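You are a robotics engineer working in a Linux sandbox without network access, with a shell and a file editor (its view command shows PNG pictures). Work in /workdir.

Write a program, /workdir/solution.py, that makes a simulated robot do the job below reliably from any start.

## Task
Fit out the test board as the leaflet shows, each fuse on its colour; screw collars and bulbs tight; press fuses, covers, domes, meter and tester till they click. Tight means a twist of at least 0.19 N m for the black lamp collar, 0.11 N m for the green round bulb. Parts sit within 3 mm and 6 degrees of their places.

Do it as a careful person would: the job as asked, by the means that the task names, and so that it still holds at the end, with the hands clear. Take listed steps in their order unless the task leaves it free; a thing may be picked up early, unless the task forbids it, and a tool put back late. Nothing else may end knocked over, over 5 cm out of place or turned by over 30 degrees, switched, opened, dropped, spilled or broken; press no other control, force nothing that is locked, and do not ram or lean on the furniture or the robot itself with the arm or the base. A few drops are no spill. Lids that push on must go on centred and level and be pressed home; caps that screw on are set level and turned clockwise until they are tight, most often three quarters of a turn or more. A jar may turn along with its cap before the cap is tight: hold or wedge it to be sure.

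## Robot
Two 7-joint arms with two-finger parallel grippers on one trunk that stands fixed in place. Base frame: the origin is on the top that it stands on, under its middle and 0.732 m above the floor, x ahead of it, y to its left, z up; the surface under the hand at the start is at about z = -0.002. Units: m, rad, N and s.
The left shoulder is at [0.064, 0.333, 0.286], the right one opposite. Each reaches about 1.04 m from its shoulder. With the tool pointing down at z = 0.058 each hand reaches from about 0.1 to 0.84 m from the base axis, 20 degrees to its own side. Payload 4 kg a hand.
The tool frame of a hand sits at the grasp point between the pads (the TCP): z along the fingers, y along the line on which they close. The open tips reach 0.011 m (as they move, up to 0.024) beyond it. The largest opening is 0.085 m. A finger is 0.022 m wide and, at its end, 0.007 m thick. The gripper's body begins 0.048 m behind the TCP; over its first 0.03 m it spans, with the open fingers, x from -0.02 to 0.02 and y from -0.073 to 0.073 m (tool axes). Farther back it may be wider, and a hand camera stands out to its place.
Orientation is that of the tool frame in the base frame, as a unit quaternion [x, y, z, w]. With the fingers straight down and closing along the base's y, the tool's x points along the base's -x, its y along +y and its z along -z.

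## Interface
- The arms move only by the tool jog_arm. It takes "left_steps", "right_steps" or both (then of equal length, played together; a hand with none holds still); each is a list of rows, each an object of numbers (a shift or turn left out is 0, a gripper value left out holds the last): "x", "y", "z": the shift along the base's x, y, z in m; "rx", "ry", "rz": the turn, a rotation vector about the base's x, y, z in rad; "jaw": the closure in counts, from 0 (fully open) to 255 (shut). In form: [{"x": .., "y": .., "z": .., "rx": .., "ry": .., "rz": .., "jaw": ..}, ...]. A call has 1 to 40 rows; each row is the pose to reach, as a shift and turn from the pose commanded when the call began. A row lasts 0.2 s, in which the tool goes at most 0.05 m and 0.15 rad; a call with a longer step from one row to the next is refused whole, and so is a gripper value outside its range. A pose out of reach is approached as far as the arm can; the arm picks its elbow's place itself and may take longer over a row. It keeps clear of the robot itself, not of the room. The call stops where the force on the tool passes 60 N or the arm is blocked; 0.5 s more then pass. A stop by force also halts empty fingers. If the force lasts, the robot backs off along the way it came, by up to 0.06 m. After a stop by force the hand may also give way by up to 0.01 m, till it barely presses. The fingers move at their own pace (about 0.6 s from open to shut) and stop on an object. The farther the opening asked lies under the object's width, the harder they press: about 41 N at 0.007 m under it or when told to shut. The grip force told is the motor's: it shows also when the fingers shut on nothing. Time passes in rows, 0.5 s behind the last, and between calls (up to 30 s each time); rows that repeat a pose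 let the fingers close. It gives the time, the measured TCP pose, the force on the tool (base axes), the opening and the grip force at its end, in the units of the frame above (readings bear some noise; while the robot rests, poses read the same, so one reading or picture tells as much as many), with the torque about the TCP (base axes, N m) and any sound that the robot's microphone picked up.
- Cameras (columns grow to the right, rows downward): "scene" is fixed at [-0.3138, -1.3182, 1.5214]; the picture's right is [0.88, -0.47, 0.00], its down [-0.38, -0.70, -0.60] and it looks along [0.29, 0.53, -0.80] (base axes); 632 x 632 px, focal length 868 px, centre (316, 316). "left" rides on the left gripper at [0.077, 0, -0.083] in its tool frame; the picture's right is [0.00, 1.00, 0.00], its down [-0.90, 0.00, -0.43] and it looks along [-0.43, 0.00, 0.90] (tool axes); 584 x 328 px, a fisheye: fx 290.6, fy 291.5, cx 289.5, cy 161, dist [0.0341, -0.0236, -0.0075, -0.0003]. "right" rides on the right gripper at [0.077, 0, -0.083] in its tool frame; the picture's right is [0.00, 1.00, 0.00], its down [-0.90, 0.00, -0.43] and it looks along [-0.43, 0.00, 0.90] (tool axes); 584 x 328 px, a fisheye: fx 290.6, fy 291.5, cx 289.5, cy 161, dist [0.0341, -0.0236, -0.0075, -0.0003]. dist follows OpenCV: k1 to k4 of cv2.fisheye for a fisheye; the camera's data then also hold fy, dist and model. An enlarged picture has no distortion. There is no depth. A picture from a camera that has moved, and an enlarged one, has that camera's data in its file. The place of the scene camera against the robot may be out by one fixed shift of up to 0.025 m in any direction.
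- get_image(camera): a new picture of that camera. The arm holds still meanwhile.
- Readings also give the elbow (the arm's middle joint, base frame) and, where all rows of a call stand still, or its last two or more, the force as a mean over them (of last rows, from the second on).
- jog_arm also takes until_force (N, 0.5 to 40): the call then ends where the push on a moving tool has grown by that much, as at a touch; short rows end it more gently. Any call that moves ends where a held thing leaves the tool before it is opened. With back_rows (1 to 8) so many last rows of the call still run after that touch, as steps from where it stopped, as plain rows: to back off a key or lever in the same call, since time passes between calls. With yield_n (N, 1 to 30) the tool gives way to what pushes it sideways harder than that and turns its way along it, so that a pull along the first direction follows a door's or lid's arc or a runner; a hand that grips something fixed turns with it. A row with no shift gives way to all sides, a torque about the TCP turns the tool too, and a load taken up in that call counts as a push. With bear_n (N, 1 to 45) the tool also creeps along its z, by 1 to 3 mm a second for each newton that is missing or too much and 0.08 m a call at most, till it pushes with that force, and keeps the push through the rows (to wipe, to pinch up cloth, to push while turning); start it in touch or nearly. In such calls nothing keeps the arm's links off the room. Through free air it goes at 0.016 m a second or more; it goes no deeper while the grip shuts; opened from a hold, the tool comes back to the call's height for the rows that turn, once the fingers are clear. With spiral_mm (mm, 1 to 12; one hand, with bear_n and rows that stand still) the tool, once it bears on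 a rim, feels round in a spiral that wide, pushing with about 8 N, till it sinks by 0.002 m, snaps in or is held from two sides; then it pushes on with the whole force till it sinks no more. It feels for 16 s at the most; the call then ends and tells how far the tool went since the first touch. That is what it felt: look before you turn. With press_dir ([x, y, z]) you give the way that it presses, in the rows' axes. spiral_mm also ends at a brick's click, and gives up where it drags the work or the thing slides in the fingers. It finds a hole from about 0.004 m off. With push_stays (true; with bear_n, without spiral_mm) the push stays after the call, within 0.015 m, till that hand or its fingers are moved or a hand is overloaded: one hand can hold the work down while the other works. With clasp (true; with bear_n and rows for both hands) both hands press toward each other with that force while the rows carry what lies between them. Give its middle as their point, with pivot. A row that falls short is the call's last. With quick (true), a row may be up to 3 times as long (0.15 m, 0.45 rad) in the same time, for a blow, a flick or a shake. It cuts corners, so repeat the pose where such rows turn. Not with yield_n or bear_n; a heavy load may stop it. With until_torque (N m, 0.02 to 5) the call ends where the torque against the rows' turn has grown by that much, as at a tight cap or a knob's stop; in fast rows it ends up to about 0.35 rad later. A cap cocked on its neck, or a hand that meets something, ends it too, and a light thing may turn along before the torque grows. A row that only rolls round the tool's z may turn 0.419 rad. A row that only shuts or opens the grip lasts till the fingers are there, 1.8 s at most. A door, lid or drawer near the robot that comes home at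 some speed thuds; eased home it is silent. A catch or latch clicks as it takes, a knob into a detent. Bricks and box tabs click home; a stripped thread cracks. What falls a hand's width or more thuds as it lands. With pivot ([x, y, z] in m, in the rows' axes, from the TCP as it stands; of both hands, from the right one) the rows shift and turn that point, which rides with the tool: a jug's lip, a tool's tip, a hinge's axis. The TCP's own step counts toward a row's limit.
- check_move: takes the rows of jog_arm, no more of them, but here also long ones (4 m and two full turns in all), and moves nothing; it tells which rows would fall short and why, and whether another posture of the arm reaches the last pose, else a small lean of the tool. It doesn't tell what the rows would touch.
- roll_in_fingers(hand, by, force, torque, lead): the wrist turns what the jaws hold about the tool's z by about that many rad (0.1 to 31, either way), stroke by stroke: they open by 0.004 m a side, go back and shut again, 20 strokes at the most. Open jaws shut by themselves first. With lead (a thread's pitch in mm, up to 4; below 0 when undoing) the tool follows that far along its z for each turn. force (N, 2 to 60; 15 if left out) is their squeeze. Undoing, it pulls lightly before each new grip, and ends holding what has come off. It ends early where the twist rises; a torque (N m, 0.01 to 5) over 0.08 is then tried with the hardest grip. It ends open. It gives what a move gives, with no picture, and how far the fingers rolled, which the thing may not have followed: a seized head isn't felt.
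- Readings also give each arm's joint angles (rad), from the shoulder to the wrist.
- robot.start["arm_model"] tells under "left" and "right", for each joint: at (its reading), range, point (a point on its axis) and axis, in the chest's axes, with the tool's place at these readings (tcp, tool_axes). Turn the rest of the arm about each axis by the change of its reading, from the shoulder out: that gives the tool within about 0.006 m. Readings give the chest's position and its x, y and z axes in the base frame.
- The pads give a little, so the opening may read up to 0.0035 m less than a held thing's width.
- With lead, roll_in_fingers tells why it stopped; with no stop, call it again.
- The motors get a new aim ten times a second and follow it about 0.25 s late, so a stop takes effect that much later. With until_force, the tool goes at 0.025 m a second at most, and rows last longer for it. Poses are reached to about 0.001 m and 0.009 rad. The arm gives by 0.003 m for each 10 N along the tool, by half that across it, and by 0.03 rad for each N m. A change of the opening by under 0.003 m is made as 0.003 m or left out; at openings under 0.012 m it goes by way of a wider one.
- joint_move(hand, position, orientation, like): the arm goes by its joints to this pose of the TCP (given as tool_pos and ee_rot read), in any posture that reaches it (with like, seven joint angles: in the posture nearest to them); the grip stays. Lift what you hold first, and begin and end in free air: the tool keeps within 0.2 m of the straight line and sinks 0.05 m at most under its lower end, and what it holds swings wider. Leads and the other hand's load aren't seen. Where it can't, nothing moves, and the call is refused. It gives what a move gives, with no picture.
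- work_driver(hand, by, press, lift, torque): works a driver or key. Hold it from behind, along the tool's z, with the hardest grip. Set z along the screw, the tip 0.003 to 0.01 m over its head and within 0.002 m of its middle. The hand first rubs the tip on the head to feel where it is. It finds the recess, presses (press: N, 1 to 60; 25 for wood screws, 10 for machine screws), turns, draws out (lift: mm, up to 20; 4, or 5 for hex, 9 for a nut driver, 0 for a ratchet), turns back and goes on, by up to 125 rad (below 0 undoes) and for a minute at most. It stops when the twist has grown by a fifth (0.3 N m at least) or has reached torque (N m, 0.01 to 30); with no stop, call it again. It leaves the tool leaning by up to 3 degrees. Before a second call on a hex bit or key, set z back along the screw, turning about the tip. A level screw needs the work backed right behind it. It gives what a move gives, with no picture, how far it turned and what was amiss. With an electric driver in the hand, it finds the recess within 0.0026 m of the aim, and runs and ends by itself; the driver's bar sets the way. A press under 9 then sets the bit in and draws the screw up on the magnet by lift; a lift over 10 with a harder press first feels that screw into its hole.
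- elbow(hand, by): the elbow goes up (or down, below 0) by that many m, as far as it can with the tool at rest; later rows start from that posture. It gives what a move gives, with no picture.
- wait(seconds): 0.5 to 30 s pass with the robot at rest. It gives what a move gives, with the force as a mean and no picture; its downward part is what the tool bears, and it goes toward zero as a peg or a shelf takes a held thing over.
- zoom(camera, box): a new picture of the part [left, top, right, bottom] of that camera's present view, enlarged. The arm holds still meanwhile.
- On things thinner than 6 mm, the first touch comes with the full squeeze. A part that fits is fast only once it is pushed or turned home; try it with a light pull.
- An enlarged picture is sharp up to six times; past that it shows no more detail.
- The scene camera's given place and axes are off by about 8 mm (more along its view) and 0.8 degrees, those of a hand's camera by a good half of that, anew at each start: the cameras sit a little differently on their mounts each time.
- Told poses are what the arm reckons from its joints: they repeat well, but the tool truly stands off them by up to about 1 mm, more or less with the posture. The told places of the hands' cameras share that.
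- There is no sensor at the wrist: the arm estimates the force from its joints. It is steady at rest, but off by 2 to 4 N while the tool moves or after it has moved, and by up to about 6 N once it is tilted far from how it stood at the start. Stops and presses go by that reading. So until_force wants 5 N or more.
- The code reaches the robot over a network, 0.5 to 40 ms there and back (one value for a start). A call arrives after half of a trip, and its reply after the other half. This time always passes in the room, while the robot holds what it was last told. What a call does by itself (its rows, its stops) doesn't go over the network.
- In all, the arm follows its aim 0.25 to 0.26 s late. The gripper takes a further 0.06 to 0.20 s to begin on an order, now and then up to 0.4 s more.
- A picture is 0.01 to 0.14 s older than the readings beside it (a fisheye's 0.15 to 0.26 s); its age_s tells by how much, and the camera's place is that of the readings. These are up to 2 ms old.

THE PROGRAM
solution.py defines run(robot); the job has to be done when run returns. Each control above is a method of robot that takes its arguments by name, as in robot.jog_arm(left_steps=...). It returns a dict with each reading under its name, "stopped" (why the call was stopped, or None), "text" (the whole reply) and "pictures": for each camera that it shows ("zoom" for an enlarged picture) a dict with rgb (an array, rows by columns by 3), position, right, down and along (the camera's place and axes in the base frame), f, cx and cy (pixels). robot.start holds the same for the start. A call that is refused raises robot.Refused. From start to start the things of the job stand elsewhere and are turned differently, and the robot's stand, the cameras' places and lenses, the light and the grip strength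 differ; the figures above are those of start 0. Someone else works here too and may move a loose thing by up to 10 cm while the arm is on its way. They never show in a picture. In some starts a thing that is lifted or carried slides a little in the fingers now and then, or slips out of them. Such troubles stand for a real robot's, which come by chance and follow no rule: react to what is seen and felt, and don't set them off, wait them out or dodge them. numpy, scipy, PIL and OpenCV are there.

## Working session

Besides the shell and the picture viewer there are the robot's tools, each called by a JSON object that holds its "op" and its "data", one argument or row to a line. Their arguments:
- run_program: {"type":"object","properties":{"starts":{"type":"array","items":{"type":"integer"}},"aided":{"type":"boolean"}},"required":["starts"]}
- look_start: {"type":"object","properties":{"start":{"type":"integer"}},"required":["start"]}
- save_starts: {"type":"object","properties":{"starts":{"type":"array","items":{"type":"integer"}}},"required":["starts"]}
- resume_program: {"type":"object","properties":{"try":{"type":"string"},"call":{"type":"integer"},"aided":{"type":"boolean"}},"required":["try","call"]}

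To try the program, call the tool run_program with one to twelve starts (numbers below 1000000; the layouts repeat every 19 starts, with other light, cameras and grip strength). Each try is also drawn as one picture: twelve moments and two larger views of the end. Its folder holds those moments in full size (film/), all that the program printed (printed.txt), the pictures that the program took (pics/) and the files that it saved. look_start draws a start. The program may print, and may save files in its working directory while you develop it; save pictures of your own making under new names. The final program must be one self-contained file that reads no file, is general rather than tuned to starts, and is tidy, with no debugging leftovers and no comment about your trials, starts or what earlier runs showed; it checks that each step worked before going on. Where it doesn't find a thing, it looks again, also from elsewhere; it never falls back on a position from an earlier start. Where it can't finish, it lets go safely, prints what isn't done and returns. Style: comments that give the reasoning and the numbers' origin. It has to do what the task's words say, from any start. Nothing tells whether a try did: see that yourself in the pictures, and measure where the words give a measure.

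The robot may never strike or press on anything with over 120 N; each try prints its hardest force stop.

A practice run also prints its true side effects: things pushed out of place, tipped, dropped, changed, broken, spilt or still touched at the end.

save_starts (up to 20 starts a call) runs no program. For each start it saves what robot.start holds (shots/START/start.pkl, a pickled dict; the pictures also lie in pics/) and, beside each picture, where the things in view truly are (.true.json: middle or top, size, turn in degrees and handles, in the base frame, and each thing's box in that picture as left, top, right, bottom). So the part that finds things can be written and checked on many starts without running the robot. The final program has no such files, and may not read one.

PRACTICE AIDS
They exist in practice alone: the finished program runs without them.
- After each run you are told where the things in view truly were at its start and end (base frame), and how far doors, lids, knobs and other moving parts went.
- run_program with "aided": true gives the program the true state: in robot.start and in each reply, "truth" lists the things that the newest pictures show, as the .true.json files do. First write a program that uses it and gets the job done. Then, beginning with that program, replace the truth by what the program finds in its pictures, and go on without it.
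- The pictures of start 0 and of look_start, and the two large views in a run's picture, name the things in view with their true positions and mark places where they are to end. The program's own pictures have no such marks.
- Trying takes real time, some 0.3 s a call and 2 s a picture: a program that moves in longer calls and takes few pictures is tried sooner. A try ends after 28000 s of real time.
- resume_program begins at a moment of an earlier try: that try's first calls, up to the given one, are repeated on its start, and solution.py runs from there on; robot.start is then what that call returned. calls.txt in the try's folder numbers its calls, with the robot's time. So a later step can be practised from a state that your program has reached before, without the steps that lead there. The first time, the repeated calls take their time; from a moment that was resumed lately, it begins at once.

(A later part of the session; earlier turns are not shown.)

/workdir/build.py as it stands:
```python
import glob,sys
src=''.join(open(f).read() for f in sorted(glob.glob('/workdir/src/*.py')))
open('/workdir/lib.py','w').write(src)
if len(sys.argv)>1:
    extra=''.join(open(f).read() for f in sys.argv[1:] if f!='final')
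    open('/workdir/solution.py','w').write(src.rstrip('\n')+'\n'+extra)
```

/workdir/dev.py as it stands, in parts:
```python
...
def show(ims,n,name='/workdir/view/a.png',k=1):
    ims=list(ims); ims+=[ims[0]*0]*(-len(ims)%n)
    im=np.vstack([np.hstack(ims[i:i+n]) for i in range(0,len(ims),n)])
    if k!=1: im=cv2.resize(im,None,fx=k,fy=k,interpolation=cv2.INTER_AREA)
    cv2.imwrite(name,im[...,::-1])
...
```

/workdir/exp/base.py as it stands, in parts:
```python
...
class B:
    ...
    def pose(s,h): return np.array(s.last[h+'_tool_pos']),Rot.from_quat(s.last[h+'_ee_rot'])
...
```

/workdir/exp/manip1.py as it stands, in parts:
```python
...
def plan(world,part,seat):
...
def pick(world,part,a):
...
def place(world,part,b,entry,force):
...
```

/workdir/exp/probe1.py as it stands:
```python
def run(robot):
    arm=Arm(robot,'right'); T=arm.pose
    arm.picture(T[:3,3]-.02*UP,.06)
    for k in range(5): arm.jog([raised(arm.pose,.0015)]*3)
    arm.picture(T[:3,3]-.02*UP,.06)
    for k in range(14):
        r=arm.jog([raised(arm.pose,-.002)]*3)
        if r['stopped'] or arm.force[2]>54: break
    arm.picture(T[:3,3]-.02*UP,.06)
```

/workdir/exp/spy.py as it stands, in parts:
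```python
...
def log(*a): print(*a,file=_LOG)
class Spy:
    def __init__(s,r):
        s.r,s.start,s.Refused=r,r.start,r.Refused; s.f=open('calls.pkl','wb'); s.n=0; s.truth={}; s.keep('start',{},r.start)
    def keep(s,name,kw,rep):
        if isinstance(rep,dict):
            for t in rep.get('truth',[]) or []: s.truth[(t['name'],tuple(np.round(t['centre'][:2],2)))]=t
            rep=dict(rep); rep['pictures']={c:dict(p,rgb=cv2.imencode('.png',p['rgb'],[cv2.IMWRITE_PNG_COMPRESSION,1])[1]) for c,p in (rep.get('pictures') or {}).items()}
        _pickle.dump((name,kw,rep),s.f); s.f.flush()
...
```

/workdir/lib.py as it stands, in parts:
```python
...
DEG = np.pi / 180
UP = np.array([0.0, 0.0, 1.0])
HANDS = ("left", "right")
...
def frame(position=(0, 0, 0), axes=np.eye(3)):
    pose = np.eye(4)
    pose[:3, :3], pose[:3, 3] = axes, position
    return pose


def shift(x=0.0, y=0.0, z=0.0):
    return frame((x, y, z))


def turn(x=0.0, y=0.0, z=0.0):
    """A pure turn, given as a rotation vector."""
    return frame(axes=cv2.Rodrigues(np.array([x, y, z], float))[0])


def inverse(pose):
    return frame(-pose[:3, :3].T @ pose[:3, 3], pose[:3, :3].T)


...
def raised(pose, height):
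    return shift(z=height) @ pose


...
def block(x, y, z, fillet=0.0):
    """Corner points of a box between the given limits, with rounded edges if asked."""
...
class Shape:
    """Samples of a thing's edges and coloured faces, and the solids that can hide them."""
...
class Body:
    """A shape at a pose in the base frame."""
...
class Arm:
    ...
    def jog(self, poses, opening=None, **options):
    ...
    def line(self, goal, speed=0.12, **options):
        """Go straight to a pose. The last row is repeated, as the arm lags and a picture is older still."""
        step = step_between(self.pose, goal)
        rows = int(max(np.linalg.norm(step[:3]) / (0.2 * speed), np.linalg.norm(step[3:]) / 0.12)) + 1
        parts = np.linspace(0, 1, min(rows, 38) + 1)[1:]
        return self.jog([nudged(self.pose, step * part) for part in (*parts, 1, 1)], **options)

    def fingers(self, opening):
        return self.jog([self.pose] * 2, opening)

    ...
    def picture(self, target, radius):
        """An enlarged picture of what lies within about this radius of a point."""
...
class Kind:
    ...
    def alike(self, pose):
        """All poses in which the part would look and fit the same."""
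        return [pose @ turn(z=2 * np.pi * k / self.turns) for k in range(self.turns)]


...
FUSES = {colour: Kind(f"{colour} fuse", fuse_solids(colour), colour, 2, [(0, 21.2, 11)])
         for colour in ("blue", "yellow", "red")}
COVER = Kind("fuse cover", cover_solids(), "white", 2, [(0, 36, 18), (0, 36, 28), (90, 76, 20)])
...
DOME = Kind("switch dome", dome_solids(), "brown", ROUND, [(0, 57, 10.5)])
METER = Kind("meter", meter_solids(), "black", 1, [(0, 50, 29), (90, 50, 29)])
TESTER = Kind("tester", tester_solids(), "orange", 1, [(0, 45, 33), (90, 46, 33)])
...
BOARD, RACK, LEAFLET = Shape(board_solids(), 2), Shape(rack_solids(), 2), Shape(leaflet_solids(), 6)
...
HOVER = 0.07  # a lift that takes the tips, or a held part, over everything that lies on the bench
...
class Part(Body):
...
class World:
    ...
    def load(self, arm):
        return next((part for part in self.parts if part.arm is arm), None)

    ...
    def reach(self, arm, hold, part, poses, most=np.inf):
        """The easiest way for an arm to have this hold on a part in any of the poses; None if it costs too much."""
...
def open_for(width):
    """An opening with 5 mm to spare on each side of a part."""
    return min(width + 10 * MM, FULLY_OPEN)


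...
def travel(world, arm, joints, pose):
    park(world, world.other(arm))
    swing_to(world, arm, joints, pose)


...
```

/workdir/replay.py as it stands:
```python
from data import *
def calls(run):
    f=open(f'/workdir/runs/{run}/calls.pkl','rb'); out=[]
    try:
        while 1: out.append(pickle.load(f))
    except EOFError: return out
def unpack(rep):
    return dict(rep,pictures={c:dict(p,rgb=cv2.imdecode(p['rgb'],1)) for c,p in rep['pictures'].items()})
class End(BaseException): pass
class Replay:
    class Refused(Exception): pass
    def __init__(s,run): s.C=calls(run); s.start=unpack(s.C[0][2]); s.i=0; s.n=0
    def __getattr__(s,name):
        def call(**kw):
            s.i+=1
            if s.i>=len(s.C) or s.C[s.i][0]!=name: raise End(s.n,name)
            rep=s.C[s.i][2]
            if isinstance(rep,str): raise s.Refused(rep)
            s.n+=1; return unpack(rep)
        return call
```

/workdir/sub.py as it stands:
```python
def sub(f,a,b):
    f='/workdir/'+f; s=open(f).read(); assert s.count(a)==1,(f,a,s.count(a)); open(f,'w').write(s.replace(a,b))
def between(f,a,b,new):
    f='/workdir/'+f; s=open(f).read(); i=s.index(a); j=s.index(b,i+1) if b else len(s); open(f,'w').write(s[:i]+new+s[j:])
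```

{"op": "resume_program", "data": {
  "try": "011_start4",
  "call": 80,
  "aided": true
}}

```text
start 4: the program ran to its end; ended at 168 s after 0 calls; force stops 0; side effects: board cover is still touched; picture: runs/012_start4/film.png
truly, at the start (base frame, m): porcelain tumbler switch middle [0.544, 0.317, 0.014], turned -158.0 degrees; porcelain lamp holder middle [0.542, -0.497, 0.009], turned 91.0 degrees; porcelain tumbler switch middle [0.471, 0.079, 0.014], turned -83.0 degrees; porcelain lamp holder middle [0.44, -0.49, 0.009], turned -54.0 degrees; red cartridge fuse middle [0.39, 0.36, 0.005], turned 146.0 degrees; yellow cartridge fuse middle [0.465, 0.148, 0.005], turned 107.0 degrees; blue cartridge fuse middle [0.208, 0.212, 0.005], turned -14.0 degrees; porcelain fuse cover middle [0.235, 0.107, 0.01], turned -136.0 degrees; porcelain fuse cover middle [0.307, 0.198, 0.01], turned 73.0 degrees; porcelain fuse cover middle [0.015, 0.153, 0.01], turned 132.0 degrees; brown switch dome middle [0.455, 0.236, 0.007], turned -97.0 degrees; brown switch dome middle [0.43, -0.633, 0.007], turned -149.0 degrees; square volt meter middle [0.537, -0.286, 0.01], turned 147.0 degrees; orange socket tester middle [0.16, -0.405, 0.016], turned -61.0 degrees; black lamp collar middle [0.485, -0.182, 0.009], turned -39.0 degrees; black lamp collar middle [0.528, -0.644, 0.009], turned -61.0 degrees
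truly, at the end (base frame, m): porcelain tumbler switch middle [0.544, 0.317, 0.014], turned -158.0 degrees; porcelain lamp holder middle [0.542, -0.497, 0.009], turned 91.0 degrees; porcelain tumbler switch middle [0.471, 0.079, 0.014], turned -83.0 degrees; porcelain lamp holder middle [0.44, -0.49, 0.009], turned -54.0 degrees; red cartridge fuse middle [0.39, 0.36, 0.005], turned 146.0 degrees; yellow cartridge fuse middle [0.265, -0.069, 0.031], turned 104.0 degrees; blue cartridge fuse middle [0.279, -0.125, 0.031], turned -76.0 degrees; porcelain fuse cover middle [0.278, -0.125, 0.034], turned 104.0 degrees; porcelain fuse cover middle [0.307, 0.198, 0.01], turned 73.0 degrees; porcelain fuse cover middle [0.015, 0.153, 0.01], turned 132.0 degrees; brown switch dome middle [0.455, 0.236, 0.007], turned -97.0 degrees; brown switch dome middle [0.43, -0.633, 0.007], turned -149.0 degrees; square volt meter middle [0.537, -0.286, 0.01], turned 147.0 degrees; orange socket tester middle [0.16, -0.405, 0.016], turned -61.0 degrees; black lamp collar middle [0.485, -0.182, 0.009], turned -39.0 degrees; black lamp collar middle [0.528, -0.644, 0.009], turned -61.0 degrees
CRASH
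```

```bash
cd /workdir && cat runs/012*/log.txt | cut -c1-250
```

```text
Traceback (most recent call last):
  File "solution.py", line 925, in run
    try: _run(Spy(robot))
         ~~~~^^^^^^^^^^^^
  File "solution.py", line 885, in run
    arm=Arm(robot,'right'); T=arm.pose
  File "solution.py", line 601, in __init__
    self.lens = robot.start["pictures"][hand]
                ~~~~~~~~~~~~~~~~~~~~~~~^^^^^^
KeyError: 'right'

cpu 0.0017961819999999795
```

```bash
cd /workdir && python3 - <<'E'
from sub import *
sub('exp/spy.py',"s.n=0; s.truth={}; s.keep('start',{},r.start)","s.n=0; s.truth={}\n        if 'left' not in s.start['pictures']: s.start=dict(s.start,pictures={h:dict(rgb=np.zeros((328,584,3),np.uint8),f=290.6,cx=289.5,cy=161) for h in HANDS})\n        s.keep('start',{},s.start)")
E
python3 build.py exp/probe1.py exp/spy.py
```

```text
(no output)
```

{"op": "resume_program", "data": {
  "try": "011_start4",
  "call": 80,
  "aided": true
}}

```text
start 4: the program ran to its end; ended at 186 s after 19 calls; force stops 0; side effects: test board is still touched; board cover is still touched; picture: runs/013_start4/film.png
truly, at the start (base frame, m): porcelain tumbler switch middle [0.544, 0.317, 0.014], turned -158.0 degrees; porcelain lamp holder middle [0.542, -0.497, 0.009], turned 91.0 degrees; porcelain tumbler switch middle [0.471, 0.079, 0.014], turned -83.0 degrees; porcelain lamp holder middle [0.44, -0.49, 0.009], turned -54.0 degrees; red cartridge fuse middle [0.39, 0.36, 0.005], turned 146.0 degrees; yellow cartridge fuse middle [0.465, 0.148, 0.005], turned 107.0 degrees; blue cartridge fuse middle [0.208, 0.212, 0.005], turned -14.0 degrees; porcelain fuse cover middle [0.235, 0.107, 0.01], turned -136.0 degrees; porcelain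 fuse cover middle [0.307, 0.198, 0.01], turned 73.0 degrees; porcelain fuse cover middle [0.015, 0.153, 0.01], turned 132.0 degrees; brown switch dome middle [0.455, 0.236, 0.007], turned -97.0 degrees; brown switch dome middle [0.43, -0.633, 0.007], turned -149.0 degrees; square volt meter middle [0.537, -0.286, 0.01], turned 147.0 degrees; orange socket tester middle [0.16, -0.405, 0.016], turned -61.0 degrees; black lamp collar middle [0.485, -0.182, 0.009], turned -39.0 degrees; black lamp collar middle [0.528, -0.644, 0.009], turned -61.0 degrees
truly, at the end (base frame, m): porcelain tumbler switch middle [0.544, 0.317, 0.014], turned -158.0 degrees; porcelain tumbler switch middle [0.471, 0.079, 0.014], turned -83.0 degrees; porcelain lamp holder middle [0.44, -0.49, 0.009], turned -54.0 degrees; red cartridge fuse middle [0.39, 0.36, 0.005], turned 146.0 degrees; yellow cartridge fuse middle [0.265, -0.069, 0.031], turned 104.0 degrees; porcelain fuse cover middle [0.278, -0.124, 0.034], turned 104.0 degrees; porcelain fuse cover middle [0.307, 0.198, 0.01], turned 73.0 degrees; porcelain fuse cover middle [0.015, 0.153, 0.01], turned 132.0 degrees; brown switch dome middle [0.455, 0.236, 0.007], turned -97.0 degrees; brown switch dome middle [0.43, -0.633, 0.007], turned -149.0 degrees; square volt meter middle [0.537, -0.286, 0.01], turned 147.0 degrees; orange socket tester middle [0.16, -0.405, 0.016], turned -61.0 degrees; black lamp collar middle [0.485, -0.182, 0.009], turned -39.0 degrees; black lamp collar middle [0.528, -0.644, 0.009], turned -61.0 degrees; green round bulb middle [0.203, -0.267, 0.013], turned 144.0 degrees; green round bulb middle [0.706, -0.465, 0.013], turned 39.0 degrees
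```

```bash
cd /workdir && cat runs/013*/log.txt | cut -c1-250
```

```text
  #1 zoom r
  #2 169.5 jog_arm r {'rows': 3, 'dz': 1.5} [ 278.  -124.4   51.1] F [-4.7, -6.9, 40.9] Tz 0.16 w 36.0 41.9 
  #3 170.6 jog_arm r {'rows': 3, 'dz': 1.5} [ 278.  -124.4   51. ] F [-4.2, -6.6, 37.3] Tz 0.22 w 36.0 41.4 
  #4 171.7 jog_arm r {'rows': 3, 'dz': 1.5} [ 278.  -124.3   50.9] F [-4.0, -6.2, 28.9] Tz 0.17 w 36.0 41.5 
  #5 172.8 jog_arm r {'rows': 3, 'dz': 1.5} [ 278.  -124.3   50.7] F [-3.3, -5.4, 23.2] Tz 0.05 w 36.0 41.2 
  #6 173.9 jog_arm r {'rows': 3, 'dz': 1.5} [ 278.1 -124.3   50.6] F [-1.7, -4.9, 21.4] Tz -0.04 w 36.0 41.7 
  #7 zoom r
  #8 175.1 jog_arm r {'rows': 3, 'dz': -2.0} [ 278.2 -124.2   50.2] F [-3.7, -3.8, 27.3] Tz 0.26 w 36.0 42.3 
  #9 176.2 jog_arm r {'rows': 3, 'dz': -2.0} [ 278.2 -124.1   50. ] F [-3.1, -5.1, 31.8] Tz 0.14 w 36.0 41.9 
  #10 177.3 jog_arm r {'rows': 3, 'dz': -2.0} [ 278.2 -124.1   49.8] F [-4.2, -6.3, 33.8] Tz 0.08 w 36.0 41.0 
  #11 178.4 jog_arm r {'rows': 3, 'dz': -2.0} [ 278.2 -124.1   49.8] F [-4.6, -6.3, 39.2] Tz 0.01 w 36.0 41.2 
  #12 179.5 jog_arm r {'rows': 3, 'dz': -2.0} [ 278.3 -124.1   49.5] F [-4.4, -5.4, 44.0] Tz 0.08 w 36.0 41.8 
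  #13 180.6 jog_arm r {'rows': 3, 'dz': -2.0} [ 278.8 -123.9   45.2] F [-4.1, -6.2, 39.8] Tz 0.13 w 36.0 41.8 
  #14 181.7 jog_arm r {'rows': 3, 'dz': -2.0} [ 278.9 -123.9   44.7] F [-3.5, -7.9, 44.0] Tz 0.08 w 36.0 41.6 
  #15 182.8 jog_arm r {'rows': 3, 'dz': -2.0} [ 278.8 -123.9   42.5] F [-2.6, -7.6, 42.0] Tz 0.12 w 36.0 41.7 
  #16 183.9 jog_arm r {'rows': 3, 'dz': -2.0} [ 279.1 -123.6   41.7] F [-3.8, -8.0, 46.9] Tz 0.14 w 36.0 41.8 
  #17 185.0 jog_arm r {'rows': 3, 'dz': -2.0} [ 279.1 -123.6   41.6] F [-4.2, -8.7, 51.4] Tz 0.14 w 36.0 41.3 
  #18 186.1 jog_arm r {'rows': 3, 'dz': -2.0} [ 279.  -123.4   41.5] F [-5.1, -8.4, 56.2] Tz 0.14 w 36.0 41.8 
  #19 zoom r
cpu 0.16744461999999993
```

```bash
cd /workdir && cat > exp/probe1.py <<'E'
def run(robot):
    arm=Arm(robot,'right'); T=arm.pose
    arm.jog([raised(arm.pose,.012)]*3)
    for k in range(6):
        arm.jog([raised(arm.pose,.0015)]*3)
    arm.picture(T[:3,3]-.02*UP,.06)
    arm.jog([raised(arm.pose,.003*k) for k in (1,2,3,4,4,4)])
    arm.line(raised(T,.006),.02)
    for k in range(10):
        r=arm.jog([raised(arm.pose,-.001)]*3)
    arm.jog([arm.pose]*10,bear_n=35)
    arm.fingers(.046)
    arm.jog([arm.pose]*5)
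    arm.line(raised(arm.pose,.06)); arm.fingers(0); arm.line(raised(T,.028)); arm.line(raised(T,.015),.01,until_force=8)
    arm.jog([arm.pose]*10,bear_n=45)
    for k in range(3): arm.jog([raised(arm.pose,-.0015)]*3)
    arm.line(raised(arm.pose,.06))
E
python3 build.py exp/probe1.py exp/spy.py
```

```text
(no output)
```

{"op": "resume_program", "data": {
  "try": "011_start4",
  "call": 80,
  "aided": true
}}

```text
start 4: the program ran to its end; ended at 209 s after 32 calls; force stops 0; side effects: none; picture: runs/014_start4/film.png
truly, at the start (base frame, m): porcelain tumbler switch middle [0.544, 0.317, 0.014], turned -158.0 degrees; porcelain lamp holder middle [0.542, -0.497, 0.009], turned 91.0 degrees; porcelain tumbler switch middle [0.471, 0.079, 0.014], turned -83.0 degrees; porcelain lamp holder middle [0.44, -0.49, 0.009], turned -54.0 degrees; red cartridge fuse middle [0.39, 0.36, 0.005], turned 146.0 degrees; yellow cartridge fuse middle [0.465, 0.148, 0.005], turned 107.0 degrees; blue cartridge fuse middle [0.208, 0.212, 0.005], turned -14.0 degrees; porcelain fuse cover middle [0.235, 0.107, 0.01], turned -136.0 degrees; porcelain fuse cover middle [0.307, 0.198, 0.01], turned 73.0 degrees; porcelain fuse cover middle [0.015, 0.153, 0.01], turned 132.0 degrees; brown switch dome middle [0.455, 0.236, 0.007], turned -97.0 degrees; brown switch dome middle [0.43, -0.633, 0.007], turned -149.0 degrees; square volt meter middle [0.537, -0.286, 0.01], turned 147.0 degrees; orange socket tester middle [0.16, -0.405, 0.016], turned -61.0 degrees; black lamp collar middle [0.485, -0.182, 0.009], turned -39.0 degrees; black lamp collar middle [0.528, -0.644, 0.009], turned -61.0 degrees
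truly, at the end (base frame, m): porcelain tumbler switch middle [0.544, 0.317, 0.014], turned -158.0 degrees; porcelain tumbler switch middle [0.471, 0.079, 0.014], turned -83.0 degrees; porcelain lamp holder middle [0.44, -0.49, 0.009], turned -54.0 degrees; red cartridge fuse middle [0.39, 0.36, 0.005], turned 146.0 degrees; yellow cartridge fuse middle [0.265, -0.069, 0.031], turned 104.0 degrees; porcelain fuse cover middle [0.277, -0.124, 0.034], turned 104.0 degrees; porcelain fuse cover middle [0.307, 0.198, 0.01], turned 73.0 degrees; porcelain fuse cover middle [0.015, 0.153, 0.01], turned 132.0 degrees; brown switch dome middle [0.455, 0.236, 0.007], turned -97.0 degrees; brown switch dome middle [0.43, -0.633, 0.007], turned -149.0 degrees; square volt meter middle [0.537, -0.286, 0.01], turned 147.0 degrees; orange socket tester middle [0.16, -0.405, 0.016], turned -61.0 degrees; black lamp collar middle [0.485, -0.182, 0.009], turned -39.0 degrees; black lamp collar middle [0.528, -0.644, 0.009], turned -61.0 degrees; green round bulb middle [0.203, -0.267, 0.013], turned 144.0 degrees; green round bulb middle [0.706, -0.465, 0.013], turned 39.0 degrees
```

```bash
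cd /workdir && cat runs/014*/log.txt | sed 's/jog_arm r//' | cut -c1-250
```

```text
  #1 169.4  {'rows': 3, 'dz': 12.0} [ 277.9 -123.9   51.1] F [0.2, -1.4, 5.7] Tz 0.09 w 36.0 41.3 
  #2 170.6  {'rows': 3, 'dz': 1.5} [ 277.7 -123.9   51.1] F [-1.7, -1.8, 9.5] Tz 0.09 w 36.0 41.2 
  #3 171.7  {'rows': 3, 'dz': 1.5} [ 277.5 -124.    51.2] F [0.0, -1.2, 3.0] Tz 0.04 w 36.0 41.6 
  #4 172.8  {'rows': 3, 'dz': 1.5} [ 278.3 -124.1   51.1] F [0.4, -0.3, 0.2] Tz 0.0 w 36.0 41.1 
  #5 173.9  {'rows': 3, 'dz': 1.5} [ 278.2 -124.5   52.8] F [-0.2, -1.3, -0.5] Tz -0.04 w 36.0 41.9 
  #6 175.0  {'rows': 3, 'dz': 1.5} [ 278.2 -124.6   54.3] F [-0.2, -1.1, -0.2] Tz -0.04 w 36.0 41.6 
  #7 176.1  {'rows': 3, 'dz': 1.5} [ 278.  -124.7   56.2] F [-0.4, -0.5, -0.4] Tz -0.05 w 36.0 41.6 
  #8 zoom r
  #9 177.8  {'rows': 6, 'dz': 12.0} [ 278.3 -124.3   68. ] F [0.0, -1.4, -1.0] Tz -0.09 w 36.0 41.1 
  #10 179.4  {'rows': 5, 'dz': -10.9} [ 277.  -124.5   56.7] F [0.1, -0.5, -0.4] Tz 0.04 w 36.0 41.5 
  #11 180.5  {'rows': 3, 'dz': -1.0} [ 277.3 -124.7   55.6] F [-0.1, -1.1, -0.9] Tz 0.0 w 36.0 41.6 
  #12 181.6  {'rows': 3, 'dz': -1.0} [ 277.4 -124.7   55.6] F [0.0, -1.1, -0.9] Tz -0.01 w 36.0 41.6 
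  #13 182.7  {'rows': 3, 'dz': -1.0} [ 277.8 -124.3   53.9] F [-0.4, -1.5, -0.9] Tz -0.02 w 36.0 41.3 
  #14 183.8  {'rows': 3, 'dz': -1.0} [ 277.8 -124.3   53.7] F [-0.2, -1.5, -0.9] Tz -0.02 w 36.0 41.0 
  #15 184.9  {'rows': 3, 'dz': -1.0} [ 277.7 -124.3   52.3] F [0.2, -1.8, -0.7] Tz -0.03 w 36.0 41.5 
  #16 186.0  {'rows': 3, 'dz': -1.0} [ 277.7 -124.2   51.2] F [0.2, -1.3, -0.2] Tz -0.05 w 36.0 41.6 
  #17 187.1  {'rows': 3, 'dz': -1.0} [ 277.7 -124.1   51.1] F [-0.2, -1.4, 2.1] Tz -0.06 w 36.0 42.1 
  #18 188.2  {'rows': 3, 'dz': -1.0} [ 277.4 -124.    51. ] F [-0.5, -1.5, 4.8] Tz -0.07 w 36.0 42.0 
  #19 189.3  {'rows': 3, 'dz': -1.0} [ 277.2 -123.5   51. ] F [-0.8, 0.1, 5.4] Tz -0.08 w 36.0 41.9 
  #20 190.4  {'rows': 3, 'dz': -1.0} [ 277.3 -123.5   51. ] F [-1.2, 1.0, 5.9] Tz -0.11 w 36.0 42.2 
  #21 192.9  {'bear_n': 35, 'rows': 10, 'dz': 0.0} [ 277.4 -123.4   50.6] F [-5.9, -1.9, 34.8] Tz 0.04 w 36.0 41.3 
  #22 194.7  {'rows': 2, 'dz': 0.0} [ 277.4 -123.5   50.5] F [-0.2, -1.0, 0.1] Tz 0.03 w 46.0 0.1 
  #23 196.2  {'rows': 5, 'dz': 0.0} [ 277.4 -123.4   50.6] F [-0.2, -0.9, 0.1] Tz 0.03 w 46.0 0.1 
  #24 197.7  {'rows': 5, 'dz': 60.0} [ 277.8 -124.3   98.3] F [0.3, -0.3, -1.0] Tz -0.04 w 46.0 0.0 
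  #25 199.0  {'rows': 2, 'dz': 0.0} [ 277.7 -124.4   98.1] F [0.3, -0.5, -1.0] Tz -0.04 w 0.0 33.2 
  #26 200.1  {'rows': 3, 'dz': -19.0} [ 277.4 -124.7   79.2] F [-0.4, -0.6, 0.8] Tz 0.17 w 0.0 34.0 
  #27 201.9  {'until_force': 8, 'rows': 9, 'dz': -13.1} [ 277.7 -124.2   73.8] F [0.3, -0.1, 0.6] Tz 0.15 w 0.0 33.5 stopped in row 6 (right hand): touch
  #28 204.4  {'bear_n': 45, 'rows': 10, 'dz': 0.0} [ 277.7 -124.2   73.6] F [-5.1, -6.1, 43.1] Tz 0.16 w 0.0 31.7 
  #29 205.5  {'rows': 3, 'dz': -1.5} [ 277.7 -124.2   73.5] F [-5.4, -6.8, 48.4] Tz 0.16 w 0.0 31.7 
  #30 206.6  {'rows': 3, 'dz': -1.5} [ 277.7 -124.2   73.5] F [-5.9, -7.0, 51.0] Tz 0.15 w 0.0 32.3 
  #31 207.7  {'rows': 3, 'dz': -1.5} [ 277.7 -124.2   73.5] F [-6.4, -7.7, 56.4] Tz 0.16 w 0.0 31.9 
  #32 209.2  {'rows': 5, 'dz': 60.0} [ 278.  -124.8  112.9] F [0.2, -0.2, -1.2] Tz -0.09 w 0.0 33.7 
cpu 0.14197558799999999
```

```bash
cd /workdir && cat > pics.py <<'E'
"""pics.py RUN ncols 'call numbers' [scale] -> view/a.png"""
from replay import *
C=[c for c in calls(sys.argv[1]) if not isinstance(c[2],str)]; ims=[]
for i in eval(sys.argv[3]):
    im=unpack(C[i][2])['pictures']['zoom']['rgb'].copy(); cv2.putText(im,str(i),(3,18),0,.7,(255,0,255),2); ims.append(im)
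show(ims,int(sys.argv[2]),k=float(sys.argv[4]) if len(sys.argv)>4 else 1)
E
ls runs/002_start8/pics runs/004_start4/pics | grep png | tr '\n' ' '; python3 pics.py 011_start4 3 "[46,51,76,83,99,115]" .8
```

```text
000_left.png 000_right.png 000_scene.png 001_zoom.png 002_zoom.png 003_zoom.png 004_zoom.png 005_zoom.png 006_zoom.png 007_zoom.png 000_left.png 000_right.png 000_scene.png 004_right.png 005_zoom.png 006_zoom.png 007_zoom.png 008_zoom.png 009_zoom.png 010_zoom.png 011_zoom.png 013_right.png 014_zoom.png 015_zoom.png 016_zoom.png 019_right.png 020_zoom.png 021_zoom.png 022_zoom.png 024_right.png 025_zoom.png 026_zoom.png 027_zoom.png 030_right.png 031_zoom.png 032_zoom.png 033_zoom.png 035_right.png 036_zoom.png 037_zoom.png 038_zoom.png 040_right.png 041_zoom.png 042_zoom.png 043_zoom.png 046_right.png 047_zoom.png 048_zoom.png 049_zoom.png 051_right.png 052_zoom.png 053_zoom.png 054_zoom.png 
```

View /workdir/view/a.png

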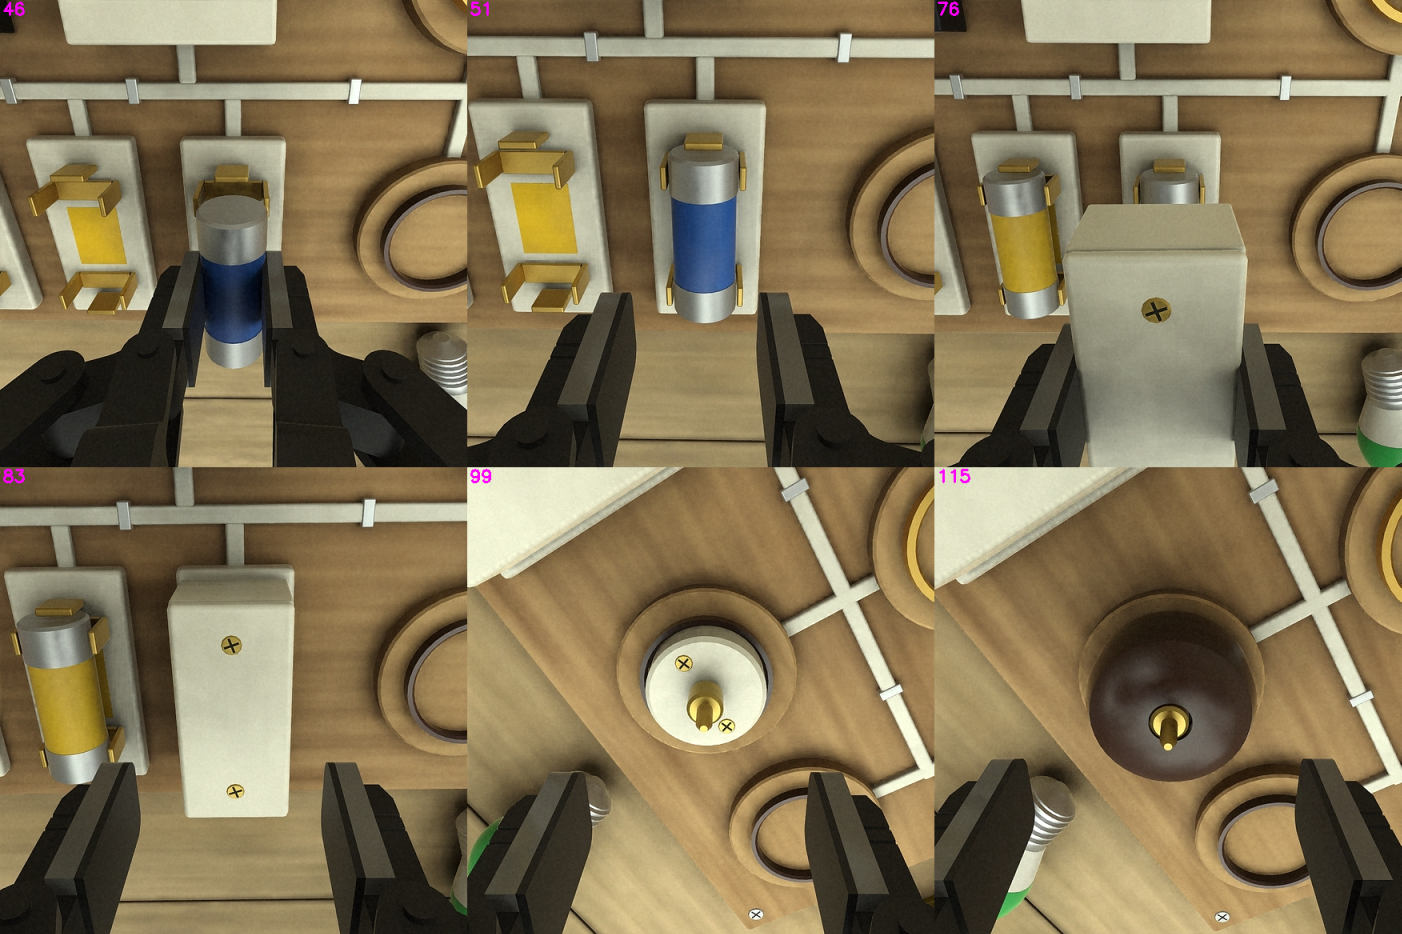

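```bash
cd /workdir && cat > exp/probe1.py <<'E'
def run(robot):
    arm=Arm(robot,'right'); T0=arm.pose
    def test(T,name):
        log('==',name)
        arm.line(raised(T,.05)); arm.line(raised(T,.03)); arm.line(raised(T,-.004),.02,until_force=6)
        arm.jog([arm.pose]*10,bear_n=38); arm.jog([arm.pose]*8,bear_n=3)
        arm.line(raised(arm.pose,.008),.01,until_force=6)
        if arm.pose[2,3]<T[2,3]+.002: log('HELD'); return True
        arm.line(raised(arm.pose,.045))
    arm.line(raised(arm.pose,.06))
    S=shift(-.058*np.sin(14.1*DEG),.058*np.cos(14.1*DEG))
    for T,n in ((S@T0,'yellow seat'),(S@T0@turn(z=-3.1415),'yellow flipped'),(T0@turn(z=-3.1415),'blue flipped')):
        if test(T,n): break
E
python3 build.py exp/probe1.py exp/spy.py
```

```text
(no output)
```

{"op": "resume_program", "data": {
  "try": "011_start4",
  "call": 80,
  "aided": true
}}

```text
start 4: the program ran to its end; ended at 213 s after 22 calls; force stops 0; side effects: board cover is still touched; picture: runs/015_start4/film.png
truly, at the start (base frame, m): porcelain tumbler switch middle [0.544, 0.317, 0.014], turned -158.0 degrees; porcelain lamp holder middle [0.542, -0.497, 0.009], turned 91.0 degrees; porcelain tumbler switch middle [0.471, 0.079, 0.014], turned -83.0 degrees; porcelain lamp holder middle [0.44, -0.49, 0.009], turned -54.0 degrees; red cartridge fuse middle [0.39, 0.36, 0.005], turned 146.0 degrees; yellow cartridge fuse middle [0.465, 0.148, 0.005], turned 107.0 degrees; blue cartridge fuse middle [0.208, 0.212, 0.005], turned -14.0 degrees; porcelain fuse cover middle [0.235, 0.107, 0.01], turned -136.0 degrees; porcelain fuse cover middle [0.307, 0.198, 0.01], turned 73.0 degrees; porcelain fuse cover middle [0.015, 0.153, 0.01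], turned 132.0 degrees; brown switch dome middle [0.455, 0.236, 0.007], turned -97.0 degrees; brown switch dome middle [0.43, -0.633, 0.007], turned -149.0 degrees; square volt meter middle [0.537, -0.286, 0.01], turned 147.0 degrees; orange socket tester middle [0.16, -0.405, 0.016], turned -61.0 degrees; black lamp collar middle [0.485, -0.182, 0.009], turned -39.0 degrees; black lamp collar middle [0.528, -0.644, 0.009], turned -61.0 degrees
truly, at the end (base frame, m): porcelain tumbler switch middle [0.544, 0.317, 0.014], turned -158.0 degrees; porcelain lamp holder middle [0.542, -0.497, 0.009], turned 91.0 degrees; porcelain tumbler switch middle [0.471, 0.079, 0.014], turned -83.0 degrees; porcelain lamp holder middle [0.44, -0.49, 0.009], turned -54.0 degrees; red cartridge fuse middle [0.39, 0.36, 0.005], turned 146.0 degrees; yellow cartridge fuse middle [0.265, -0.069, 0.031], turned 104.0 degrees; blue cartridge fuse middle [0.279, -0.125, 0.031], turned -76.0 degrees; porcelain fuse cover middle [0.279, -0.123, 0.086], turned -76.0 degrees; porcelain fuse cover middle [0.307, 0.198, 0.01], turned 73.0 degrees; porcelain fuse cover middle [0.015, 0.153, 0.01], turned 132.0 degrees; brown switch dome middle [0.455, 0.236, 0.007], turned -97.0 degrees; brown switch dome middle [0.43, -0.633, 0.007], turned -149.0 degrees; square volt meter middle [0.537, -0.286, 0.01], turned 147.0 degrees; orange socket tester middle [0.16, -0.405, 0.016], turned -61.0 degrees; black lamp collar middle [0.485, -0.182, 0.009], turned -39.0 degrees; black lamp collar middle [0.528, -0.644, 0.009], turned -61.0 degrees
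```

```bash
cd /workdir && cat runs/015*/log.txt | sed 's/jog_arm r//' | cut -c1-250
```

```text
  #1 169.8  {'rows': 5, 'dz': 60.0} [ 277.7 -124.3   95.4] F [-0.4, -1.3, -0.9] Tz -0.12 w 36.0 41.7 
== yellow seat
  #2 171.4  {'rows': 5, 'dz': 5.7} [263.9 -67.9 100.7] F [0.8, 0.0, -0.6] Tz -0.04 w 36.0 41.9 
  #3 172.5  {'rows': 3, 'dz': -19.6} [263.5 -68.5  81.3] F [-1.1, -0.8, -0.1] Tz -0.01 w 36.0 41.5 
  #4 175.0  {'until_force': 6, 'rows': 11, 'dz': -34.2} [263.6 -68.1  51. ] F [0.0, -2.1, 1.2] Tz 0.0 w 36.0 41.0 stopped in row 10 (right hand): touch
  #5 177.5  {'bear_n': 38, 'rows': 10, 'dz': 0.0} [263.6 -68.1  50.8] F [-4.5, -8.8, 38.9] Tz 0.07 w 36.0 42.0 
  #6 179.6  {'bear_n': 3, 'rows': 8, 'dz': 0.0} [263.1 -68.2  50.8] F [-0.5, -2.3, 1.4] Tz -0.01 w 36.0 41.2 
  #7 181.5  {'until_force': 6, 'rows': 7, 'dz': 8.0} [263.  -68.2  58. ] F [0.2, -0.7, -1.5] Tz -0.03 w 36.0 41.6 
  #8 182.8  {'rows': 4, 'dz': 45.0} [263.3 -68.2 103. ] F [-0.2, -0.8, -1.1] Tz -0.02 w 36.0 41.6 
== yellow flipped
  #9 189.1  {'rows': 29, 'dz': -1.9} [264.  -67.8 101. ] F [0.1, 0.0, -2.1] Tz 0.05 w 36.0 41.4 
  #10 190.2  {'rows': 3, 'dz': -19.9} [264.2 -68.   81.6] F [0.0, -0.1, -0.5] Tz 0.12 w 36.0 41.8 
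  #11 192.7  {'until_force': 6, 'rows': 11, 'dz': -34.5} [263.3 -68.5  51.1] F [0.5, -1.0, 1.1] Tz 0.05 w 36.0 41.0 stopped in row 10 (right hand): touch
  #12 195.2  {'bear_n': 38, 'rows': 10, 'dz': 0.0} [263.7 -68.2  50.7] F [-1.7, -6.6, 37.3] Tz 0.23 w 36.0 41.4 
  #13 197.3  {'bear_n': 3, 'rows': 8, 'dz': 0.0} [264.2 -68.8  50.4] F [0.4, -0.3, 2.2] Tz 0.04 w 36.0 41.0 
  #14 199.2  {'until_force': 6, 'rows': 7, 'dz': 8.0} [264.4 -68.4  57.7] F [-0.2, -0.9, -1.5] Tz -0.07 w 36.0 41.2 
  #15 200.5  {'rows': 4, 'dz': 45.0} [263.3 -68.6 103.2] F [-0.3, -0.6, -0.9] Tz -0.02 w 36.0 41.2 
== blue flipped
  #16 202.0  {'rows': 5, 'dz': -2.1} [ 278.2 -124.5  100.9] F [-0.9, -0.4, -1.2] Tz 0.03 w 36.0 41.5 
  #17 203.1  {'rows': 3, 'dz': -19.8} [ 278.1 -124.1   80.9] F [-0.4, -0.5, 0.2] Tz 0.21 w 36.0 41.5 
  #18 205.6  {'until_force': 6, 'rows': 11, 'dz': -33.8} [ 277.5 -123.7   50.6] F [-1.1, 0.3, -0.6] Tz 0.2 w 36.0 41.4 stopped in row 10 (right hand): touch
  #19 208.1  {'bear_n': 38, 'rows': 10, 'dz': 0.0} [ 277.5 -123.7   50.2] F [-4.1, -4.0, 37.5] Tz 0.01 w 36.0 41.9 
  #20 210.2  {'bear_n': 3, 'rows': 8, 'dz': 0.0} [ 277.6 -123.7   50.2] F [-1.1, 0.4, 2.0] Tz 0.12 w 36.0 41.6 
  #21 212.1  {'until_force': 6, 'rows': 7, 'dz': 8.0} [ 277.2 -123.5   56.8] F [-0.2, -0.7, -1.5] Tz -0.02 w 36.0 41.6 
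  #22 213.4  {'rows': 4, 'dz': 45.0} [ 278.  -123.2  102.3] F [-0.6, -1.2, -2.0] Tz -0.1 w 36.0 41.7 
cpu 0.11681825099999998
```

```bash
cd /workdir && python3 - <<'E'
import pickle,numpy as np
B,M=pickle.load(open('runs/011_start4/state.pkl','rb'))
s=open('exp/manip1.py').read(); s=s[:s.index('def run(')]
s+=f'B4=np.array({B.tolist()}); M4=np.array({np.array(M).tolist()})\n'
open('exp/manip_lib.py','w').write(s)
E
cat > exp/probe1.py <<'E'
def run(robot):
    world=World(robot); L,R=world.arms; B=B4; L.mount_error,R.mount_error=M4; world.bench=B[2,3]; arm=R
    world.board=Body(BOARD,B); world.fixtures+=[world.board,Body(LEAFLET,B@shift(.225,-.104)),Body(RACK,B@shift(.045,-.263)),Body(Shape([(block((400,500),(-1500,1500),(0,1500)),'any')],200),B)]
    def pull(T):
        arm.line(raised(arm.pose,.008),.01,until_force=6)
        held=arm.pose[2,3]<T[2,3]+.003; log('HELD' if held else 'free'); return held
    def test(T,name):
        log('==',name)
        arm.line(raised(T,.05)); arm.line(raised(T,.03)); arm.line(raised(T,-.004),.02,until_force=6)
        arm.jog([arm.pose]*10,bear_n=38); arm.jog([arm.pose]*8,bear_n=3)
        if pull(T): return True
        arm.line(raised(arm.pose,.045))
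    def grab(kind,seat):
        p=Part(kind,seat); a=world.reach(R,kind.holds[0],p,kind.alike(seat)); T=a.part_pose@a.hold.pose
        arm.fingers(open_for(a.hold.width)); travel(world,R,a.joints,raised(T,HOVER)); arm.line(raised(T,.03)); arm.line(T,.05); arm.fingers(0); return T
    def leave(): arm.fingers(arm.opening+.01); arm.line(raised(arm.pose,.08))
    log('== dome'); T=grab(DOME,B@shift(-.052,-.052,.025)); pull(T); arm.line(T,.02,until_force=6); leave()
    T=grab(COVER,B@shift(-.052,.034,.024)); S=B@shift(y=.116)@inverse(B)
    if test(S@T,'red seat, no fuse'): leave(); return
    arm.line(raised(T,.05)); arm.line(raised(T,.03)); arm.line(T,.02,until_force=6); leave()
    k=FUSES['red']; p=Part(k,frame((.39,.36,B[2,3]))@turn(z=(146+90)*DEG)); world.parts+=[p,Part(COVER,B@shift(-.052,.034,.024)),Part(TESTER,B@shift(.052,.05,.02)),Part(METER,B@shift(.052,.135,.017))]
    a,b=plan(world,p,B@shift(-.052,.15,.026)); pick(world,p,a); place(world,p,b,.014,40); world.parts=[]
    T=grab(COVER,B@shift(-.052,.034,.024))
    if not pull(T):
        for U,n in ((T,'blue'),(S@T,'red')):
            if test(U,n): break
    leave()
E
python3 build.py exp/manip_lib.py exp/probe1.py exp/spy.py
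```

```text
(no output)
```

{"op": "resume_program", "data": {
  "try": "011_start4",
  "call": 189,
  "aided": true
}}

```text
start 4: the program ran to its end; ended at 548 s after 69 calls; force stops 6, the hardest at 93 N; side effects: none; picture: runs/016_start4/film.png
truly, at the start (base frame, m): porcelain tumbler switch middle [0.544, 0.317, 0.014], turned -158.0 degrees; porcelain lamp holder middle [0.542, -0.497, 0.009], turned 91.0 degrees; porcelain tumbler switch middle [0.471, 0.079, 0.014], turned -83.0 degrees; porcelain lamp holder middle [0.44, -0.49, 0.009], turned -54.0 degrees; red cartridge fuse middle [0.39, 0.36, 0.005], turned 146.0 degrees; yellow cartridge fuse middle [0.465, 0.148, 0.005], turned 107.0 degrees; blue cartridge fuse middle [0.208, 0.212, 0.005], turned -14.0 degrees; porcelain fuse cover middle [0.235, 0.107, 0.01], turned -136.0 degrees; porcelain fuse cover middle [0.307, 0.198, 0.01], turned 73.0 degrees; porcelain fuse cover middle [0.015, 0.153, 0.01], turned 132.0 degrees; brown switch dome middle [0.455, 0.236, 0.007], turned -97.0 degrees; brown switch dome middle [0.43, -0.633, 0.007], turned -149.0 degrees; square volt meter middle [0.537, -0.286, 0.01], turned 147.0 degrees; orange socket tester middle [0.16, -0.405, 0.016], turned -61.0 degrees; black lamp collar middle [0.485, -0.182, 0.009], turned -39.0 degrees; black lamp collar middle [0.528, -0.644, 0.009], turned -61.0 degrees
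truly, at the end (base frame, m): porcelain tumbler switch middle [0.544, 0.317, 0.014], turned -158.0 degrees; porcelain tumbler switch middle [0.299, -0.208, 0.038], turned -75.0 degrees; porcelain lamp holder middle [0.4, -0.183, 0.033], turned -2.0 degrees; red cartridge fuse middle [0.25, -0.012, 0.031], turned 104.0 degrees; yellow cartridge fuse middle [0.265, -0.069, 0.031], turned 104.0 degrees; blue cartridge fuse middle [0.279, -0.125, 0.031], turned -76.0 degrees; porcelain fuse cover middle [0.25, -0.012, 0.034], turned 104.0 degrees; porcelain fuse cover middle [0.307, 0.198, 0.01], turned 73.0 degrees; porcelain fuse cover middle [0.015, 0.153, 0.01], turned 132.0 degrees; brown switch dome middle [0.455, 0.236, 0.007], turned -97.0 degrees; brown switch dome middle [0.299, -0.208, 0.032], turned -27.0 degrees; square volt meter middle [0.355, -0.002, 0.028], turned -76.0 degrees; orange socket tester middle [0.155, -0.423, 0.017], turned -89.0 degrees; black lamp collar middle [0.4, -0.183, 0.033], turned -159.0 degrees; green round bulb middle [0.203, -0.267, 0.013], turned 144.0 degrees; green round bulb middle [0.706, -0.465, 0.013], turned 39.0 degrees
```

```bash
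cd /workdir && cat runs/016*/log.txt | grep -v "zoom\|joint_move\|^err\|{'rows'\|off" | sed 's/jog_arm r//' | cut -c1-250
```

```text
== dome
  #6 434.4  {'until_force': 6, 'rows': 6, 'dz': 8.0} [ 298.  -208.4   50.4] F [-0.4, -0.2, -0.5] Tz 0.06 w 56.0 41.4 
free
  #7 435.8  {'until_force': 6, 'rows': 5, 'dz': -8.2} [ 298.3 -208.1   42.4] F [-1.2, -1.6, 1.6] Tz 0.27 w 56.0 41.4 stopped in row 5 (right hand): touch
== red seat, no fuse
  #17 449.8  {'until_force': 6, 'rows': 31, 'dz': -6.3} [ 274.3 -121.7   54.7] F [-0.9, -1.3, -0.1] Tz 0.01 w 36.0 41.3 stopped in row 2 (right hand): touch
  #18 452.3  {'bear_n': 38, 'rows': 10, 'dz': 0.0} [ 274.7 -123.1   52.4] F [-5.3, -7.3, 37.5] Tz 0.14 w 36.4 42.0 
  #19 454.4  {'bear_n': 3, 'rows': 8, 'dz': 0.0} [ 274.7 -122.3   52.7] F [-1.6, -2.5, 3.9] Tz 0.02 w 36.4 41.8 
  #20 456.3  {'until_force': 6, 'rows': 7, 'dz': 8.0} [ 274.6 -122.3   59.9] F [-0.7, -0.4, -2.2] Tz 0.02 w 36.4 41.4 
free
  #24 462.4  {'until_force': 6, 'rows': 10, 'dz': -30.0} [ 278.1 -124.4   53.1] F [0.1, -0.5, 3.1] Tz 0.14 w 36.4 41.5 
pickfit 0.91 [-0.17  0.25 -0.11  0.6  -0.47 -2.65]
board 0.84 [ 0.58  0.69 -0.68] inhand 0.91 [ 0.02  0.    0.12 -0.06  5.   -0.55]
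board 0.84 [ 0.49  0.45 -0.33] inhand 0.87 [ 0.24  0.31 -0.3  -5.7   7.79 -0.64]
  #41 492.4 jog_arm l {'until_force': 8, 'rows': 7, 'dz': -18.5} [249.6 -11.8  55.1] F [-0.7, -3.2, -0.9] Tz -0.09 w 20.4 41.5 stopped in row 5 (left hand): touch
  #42 494.9 jog_arm l {'bear_n': 40, 'rows': 10, 'dz': 0.0} [249.7 -12.1  48.1] F [-2.8, 5.9, 39.6] Tz -0.08 w 20.4 41.5 heard: snap
after 0.90 [-0.67 -0.    0.38  0.36  7.87  0.11]
  #54 521.2  {'until_force': 6, 'rows': 7, 'dz': 8.0} [ 277.8 -124.7   60.1] F [0.3, -0.2, -0.8] Tz -0.11 w 36.0 41.1 
free
== blue
  #57 526.1  {'until_force': 6, 'rows': 11, 'dz': -34.3} [ 277.2 -124.6   52.8] F [-0.9, -0.6, 1.4] Tz 0.15 w 36.0 41.3 stopped in row 10 (right hand): touch
  #58 528.6  {'bear_n': 38, 'rows': 10, 'dz': 0.0} [ 277.2 -124.6   52.7] F [-5.6, -5.1, 38.5] Tz 0.14 w 36.0 41.6 
  #59 530.7  {'bear_n': 3, 'rows': 8, 'dz': 0.0} [ 276.9 -124.4   52.6] F [-1.6, -1.4, 3.4] Tz 0.16 w 36.0 40.8 
  #60 532.6  {'until_force': 6, 'rows': 7, 'dz': 8.0} [ 276.8 -124.5   59.3] F [-0.8, 0.2, -1.1] Tz 0.05 w 36.0 41.3 
free
== red
  #64 539.3  {'until_force': 6, 'rows': 11, 'dz': -34.3} [247.9 -12.6  54.1] F [-1.1, -1.2, 2.0] Tz 0.02 w 36.0 41.3 stopped in row 9 (right hand): touch
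  #65 541.8  {'bear_n': 38, 'rows': 10, 'dz': 0.0} [247.7 -12.7  52.8] F [-7.9, -8.3, 37.7] Tz 0.01 w 36.0 41.6 heard: snap
  #66 543.9  {'bear_n': 3, 'rows': 8, 'dz': 0.0} [247.7 -12.7  52.8] F [-3.8, -1.2, 1.7] Tz 0.02 w 36.0 41.5 
  #67 545.0  {'until_force': 6, 'rows': 6, 'dz': 8.0} [247.7 -12.7  52.8] F [-2.9, -2.3, 0.6] Tz 0.04 w 36.0 40.9 stopped in row 3 (right hand): touch
HELD
cpu 1.0441863429999998
```

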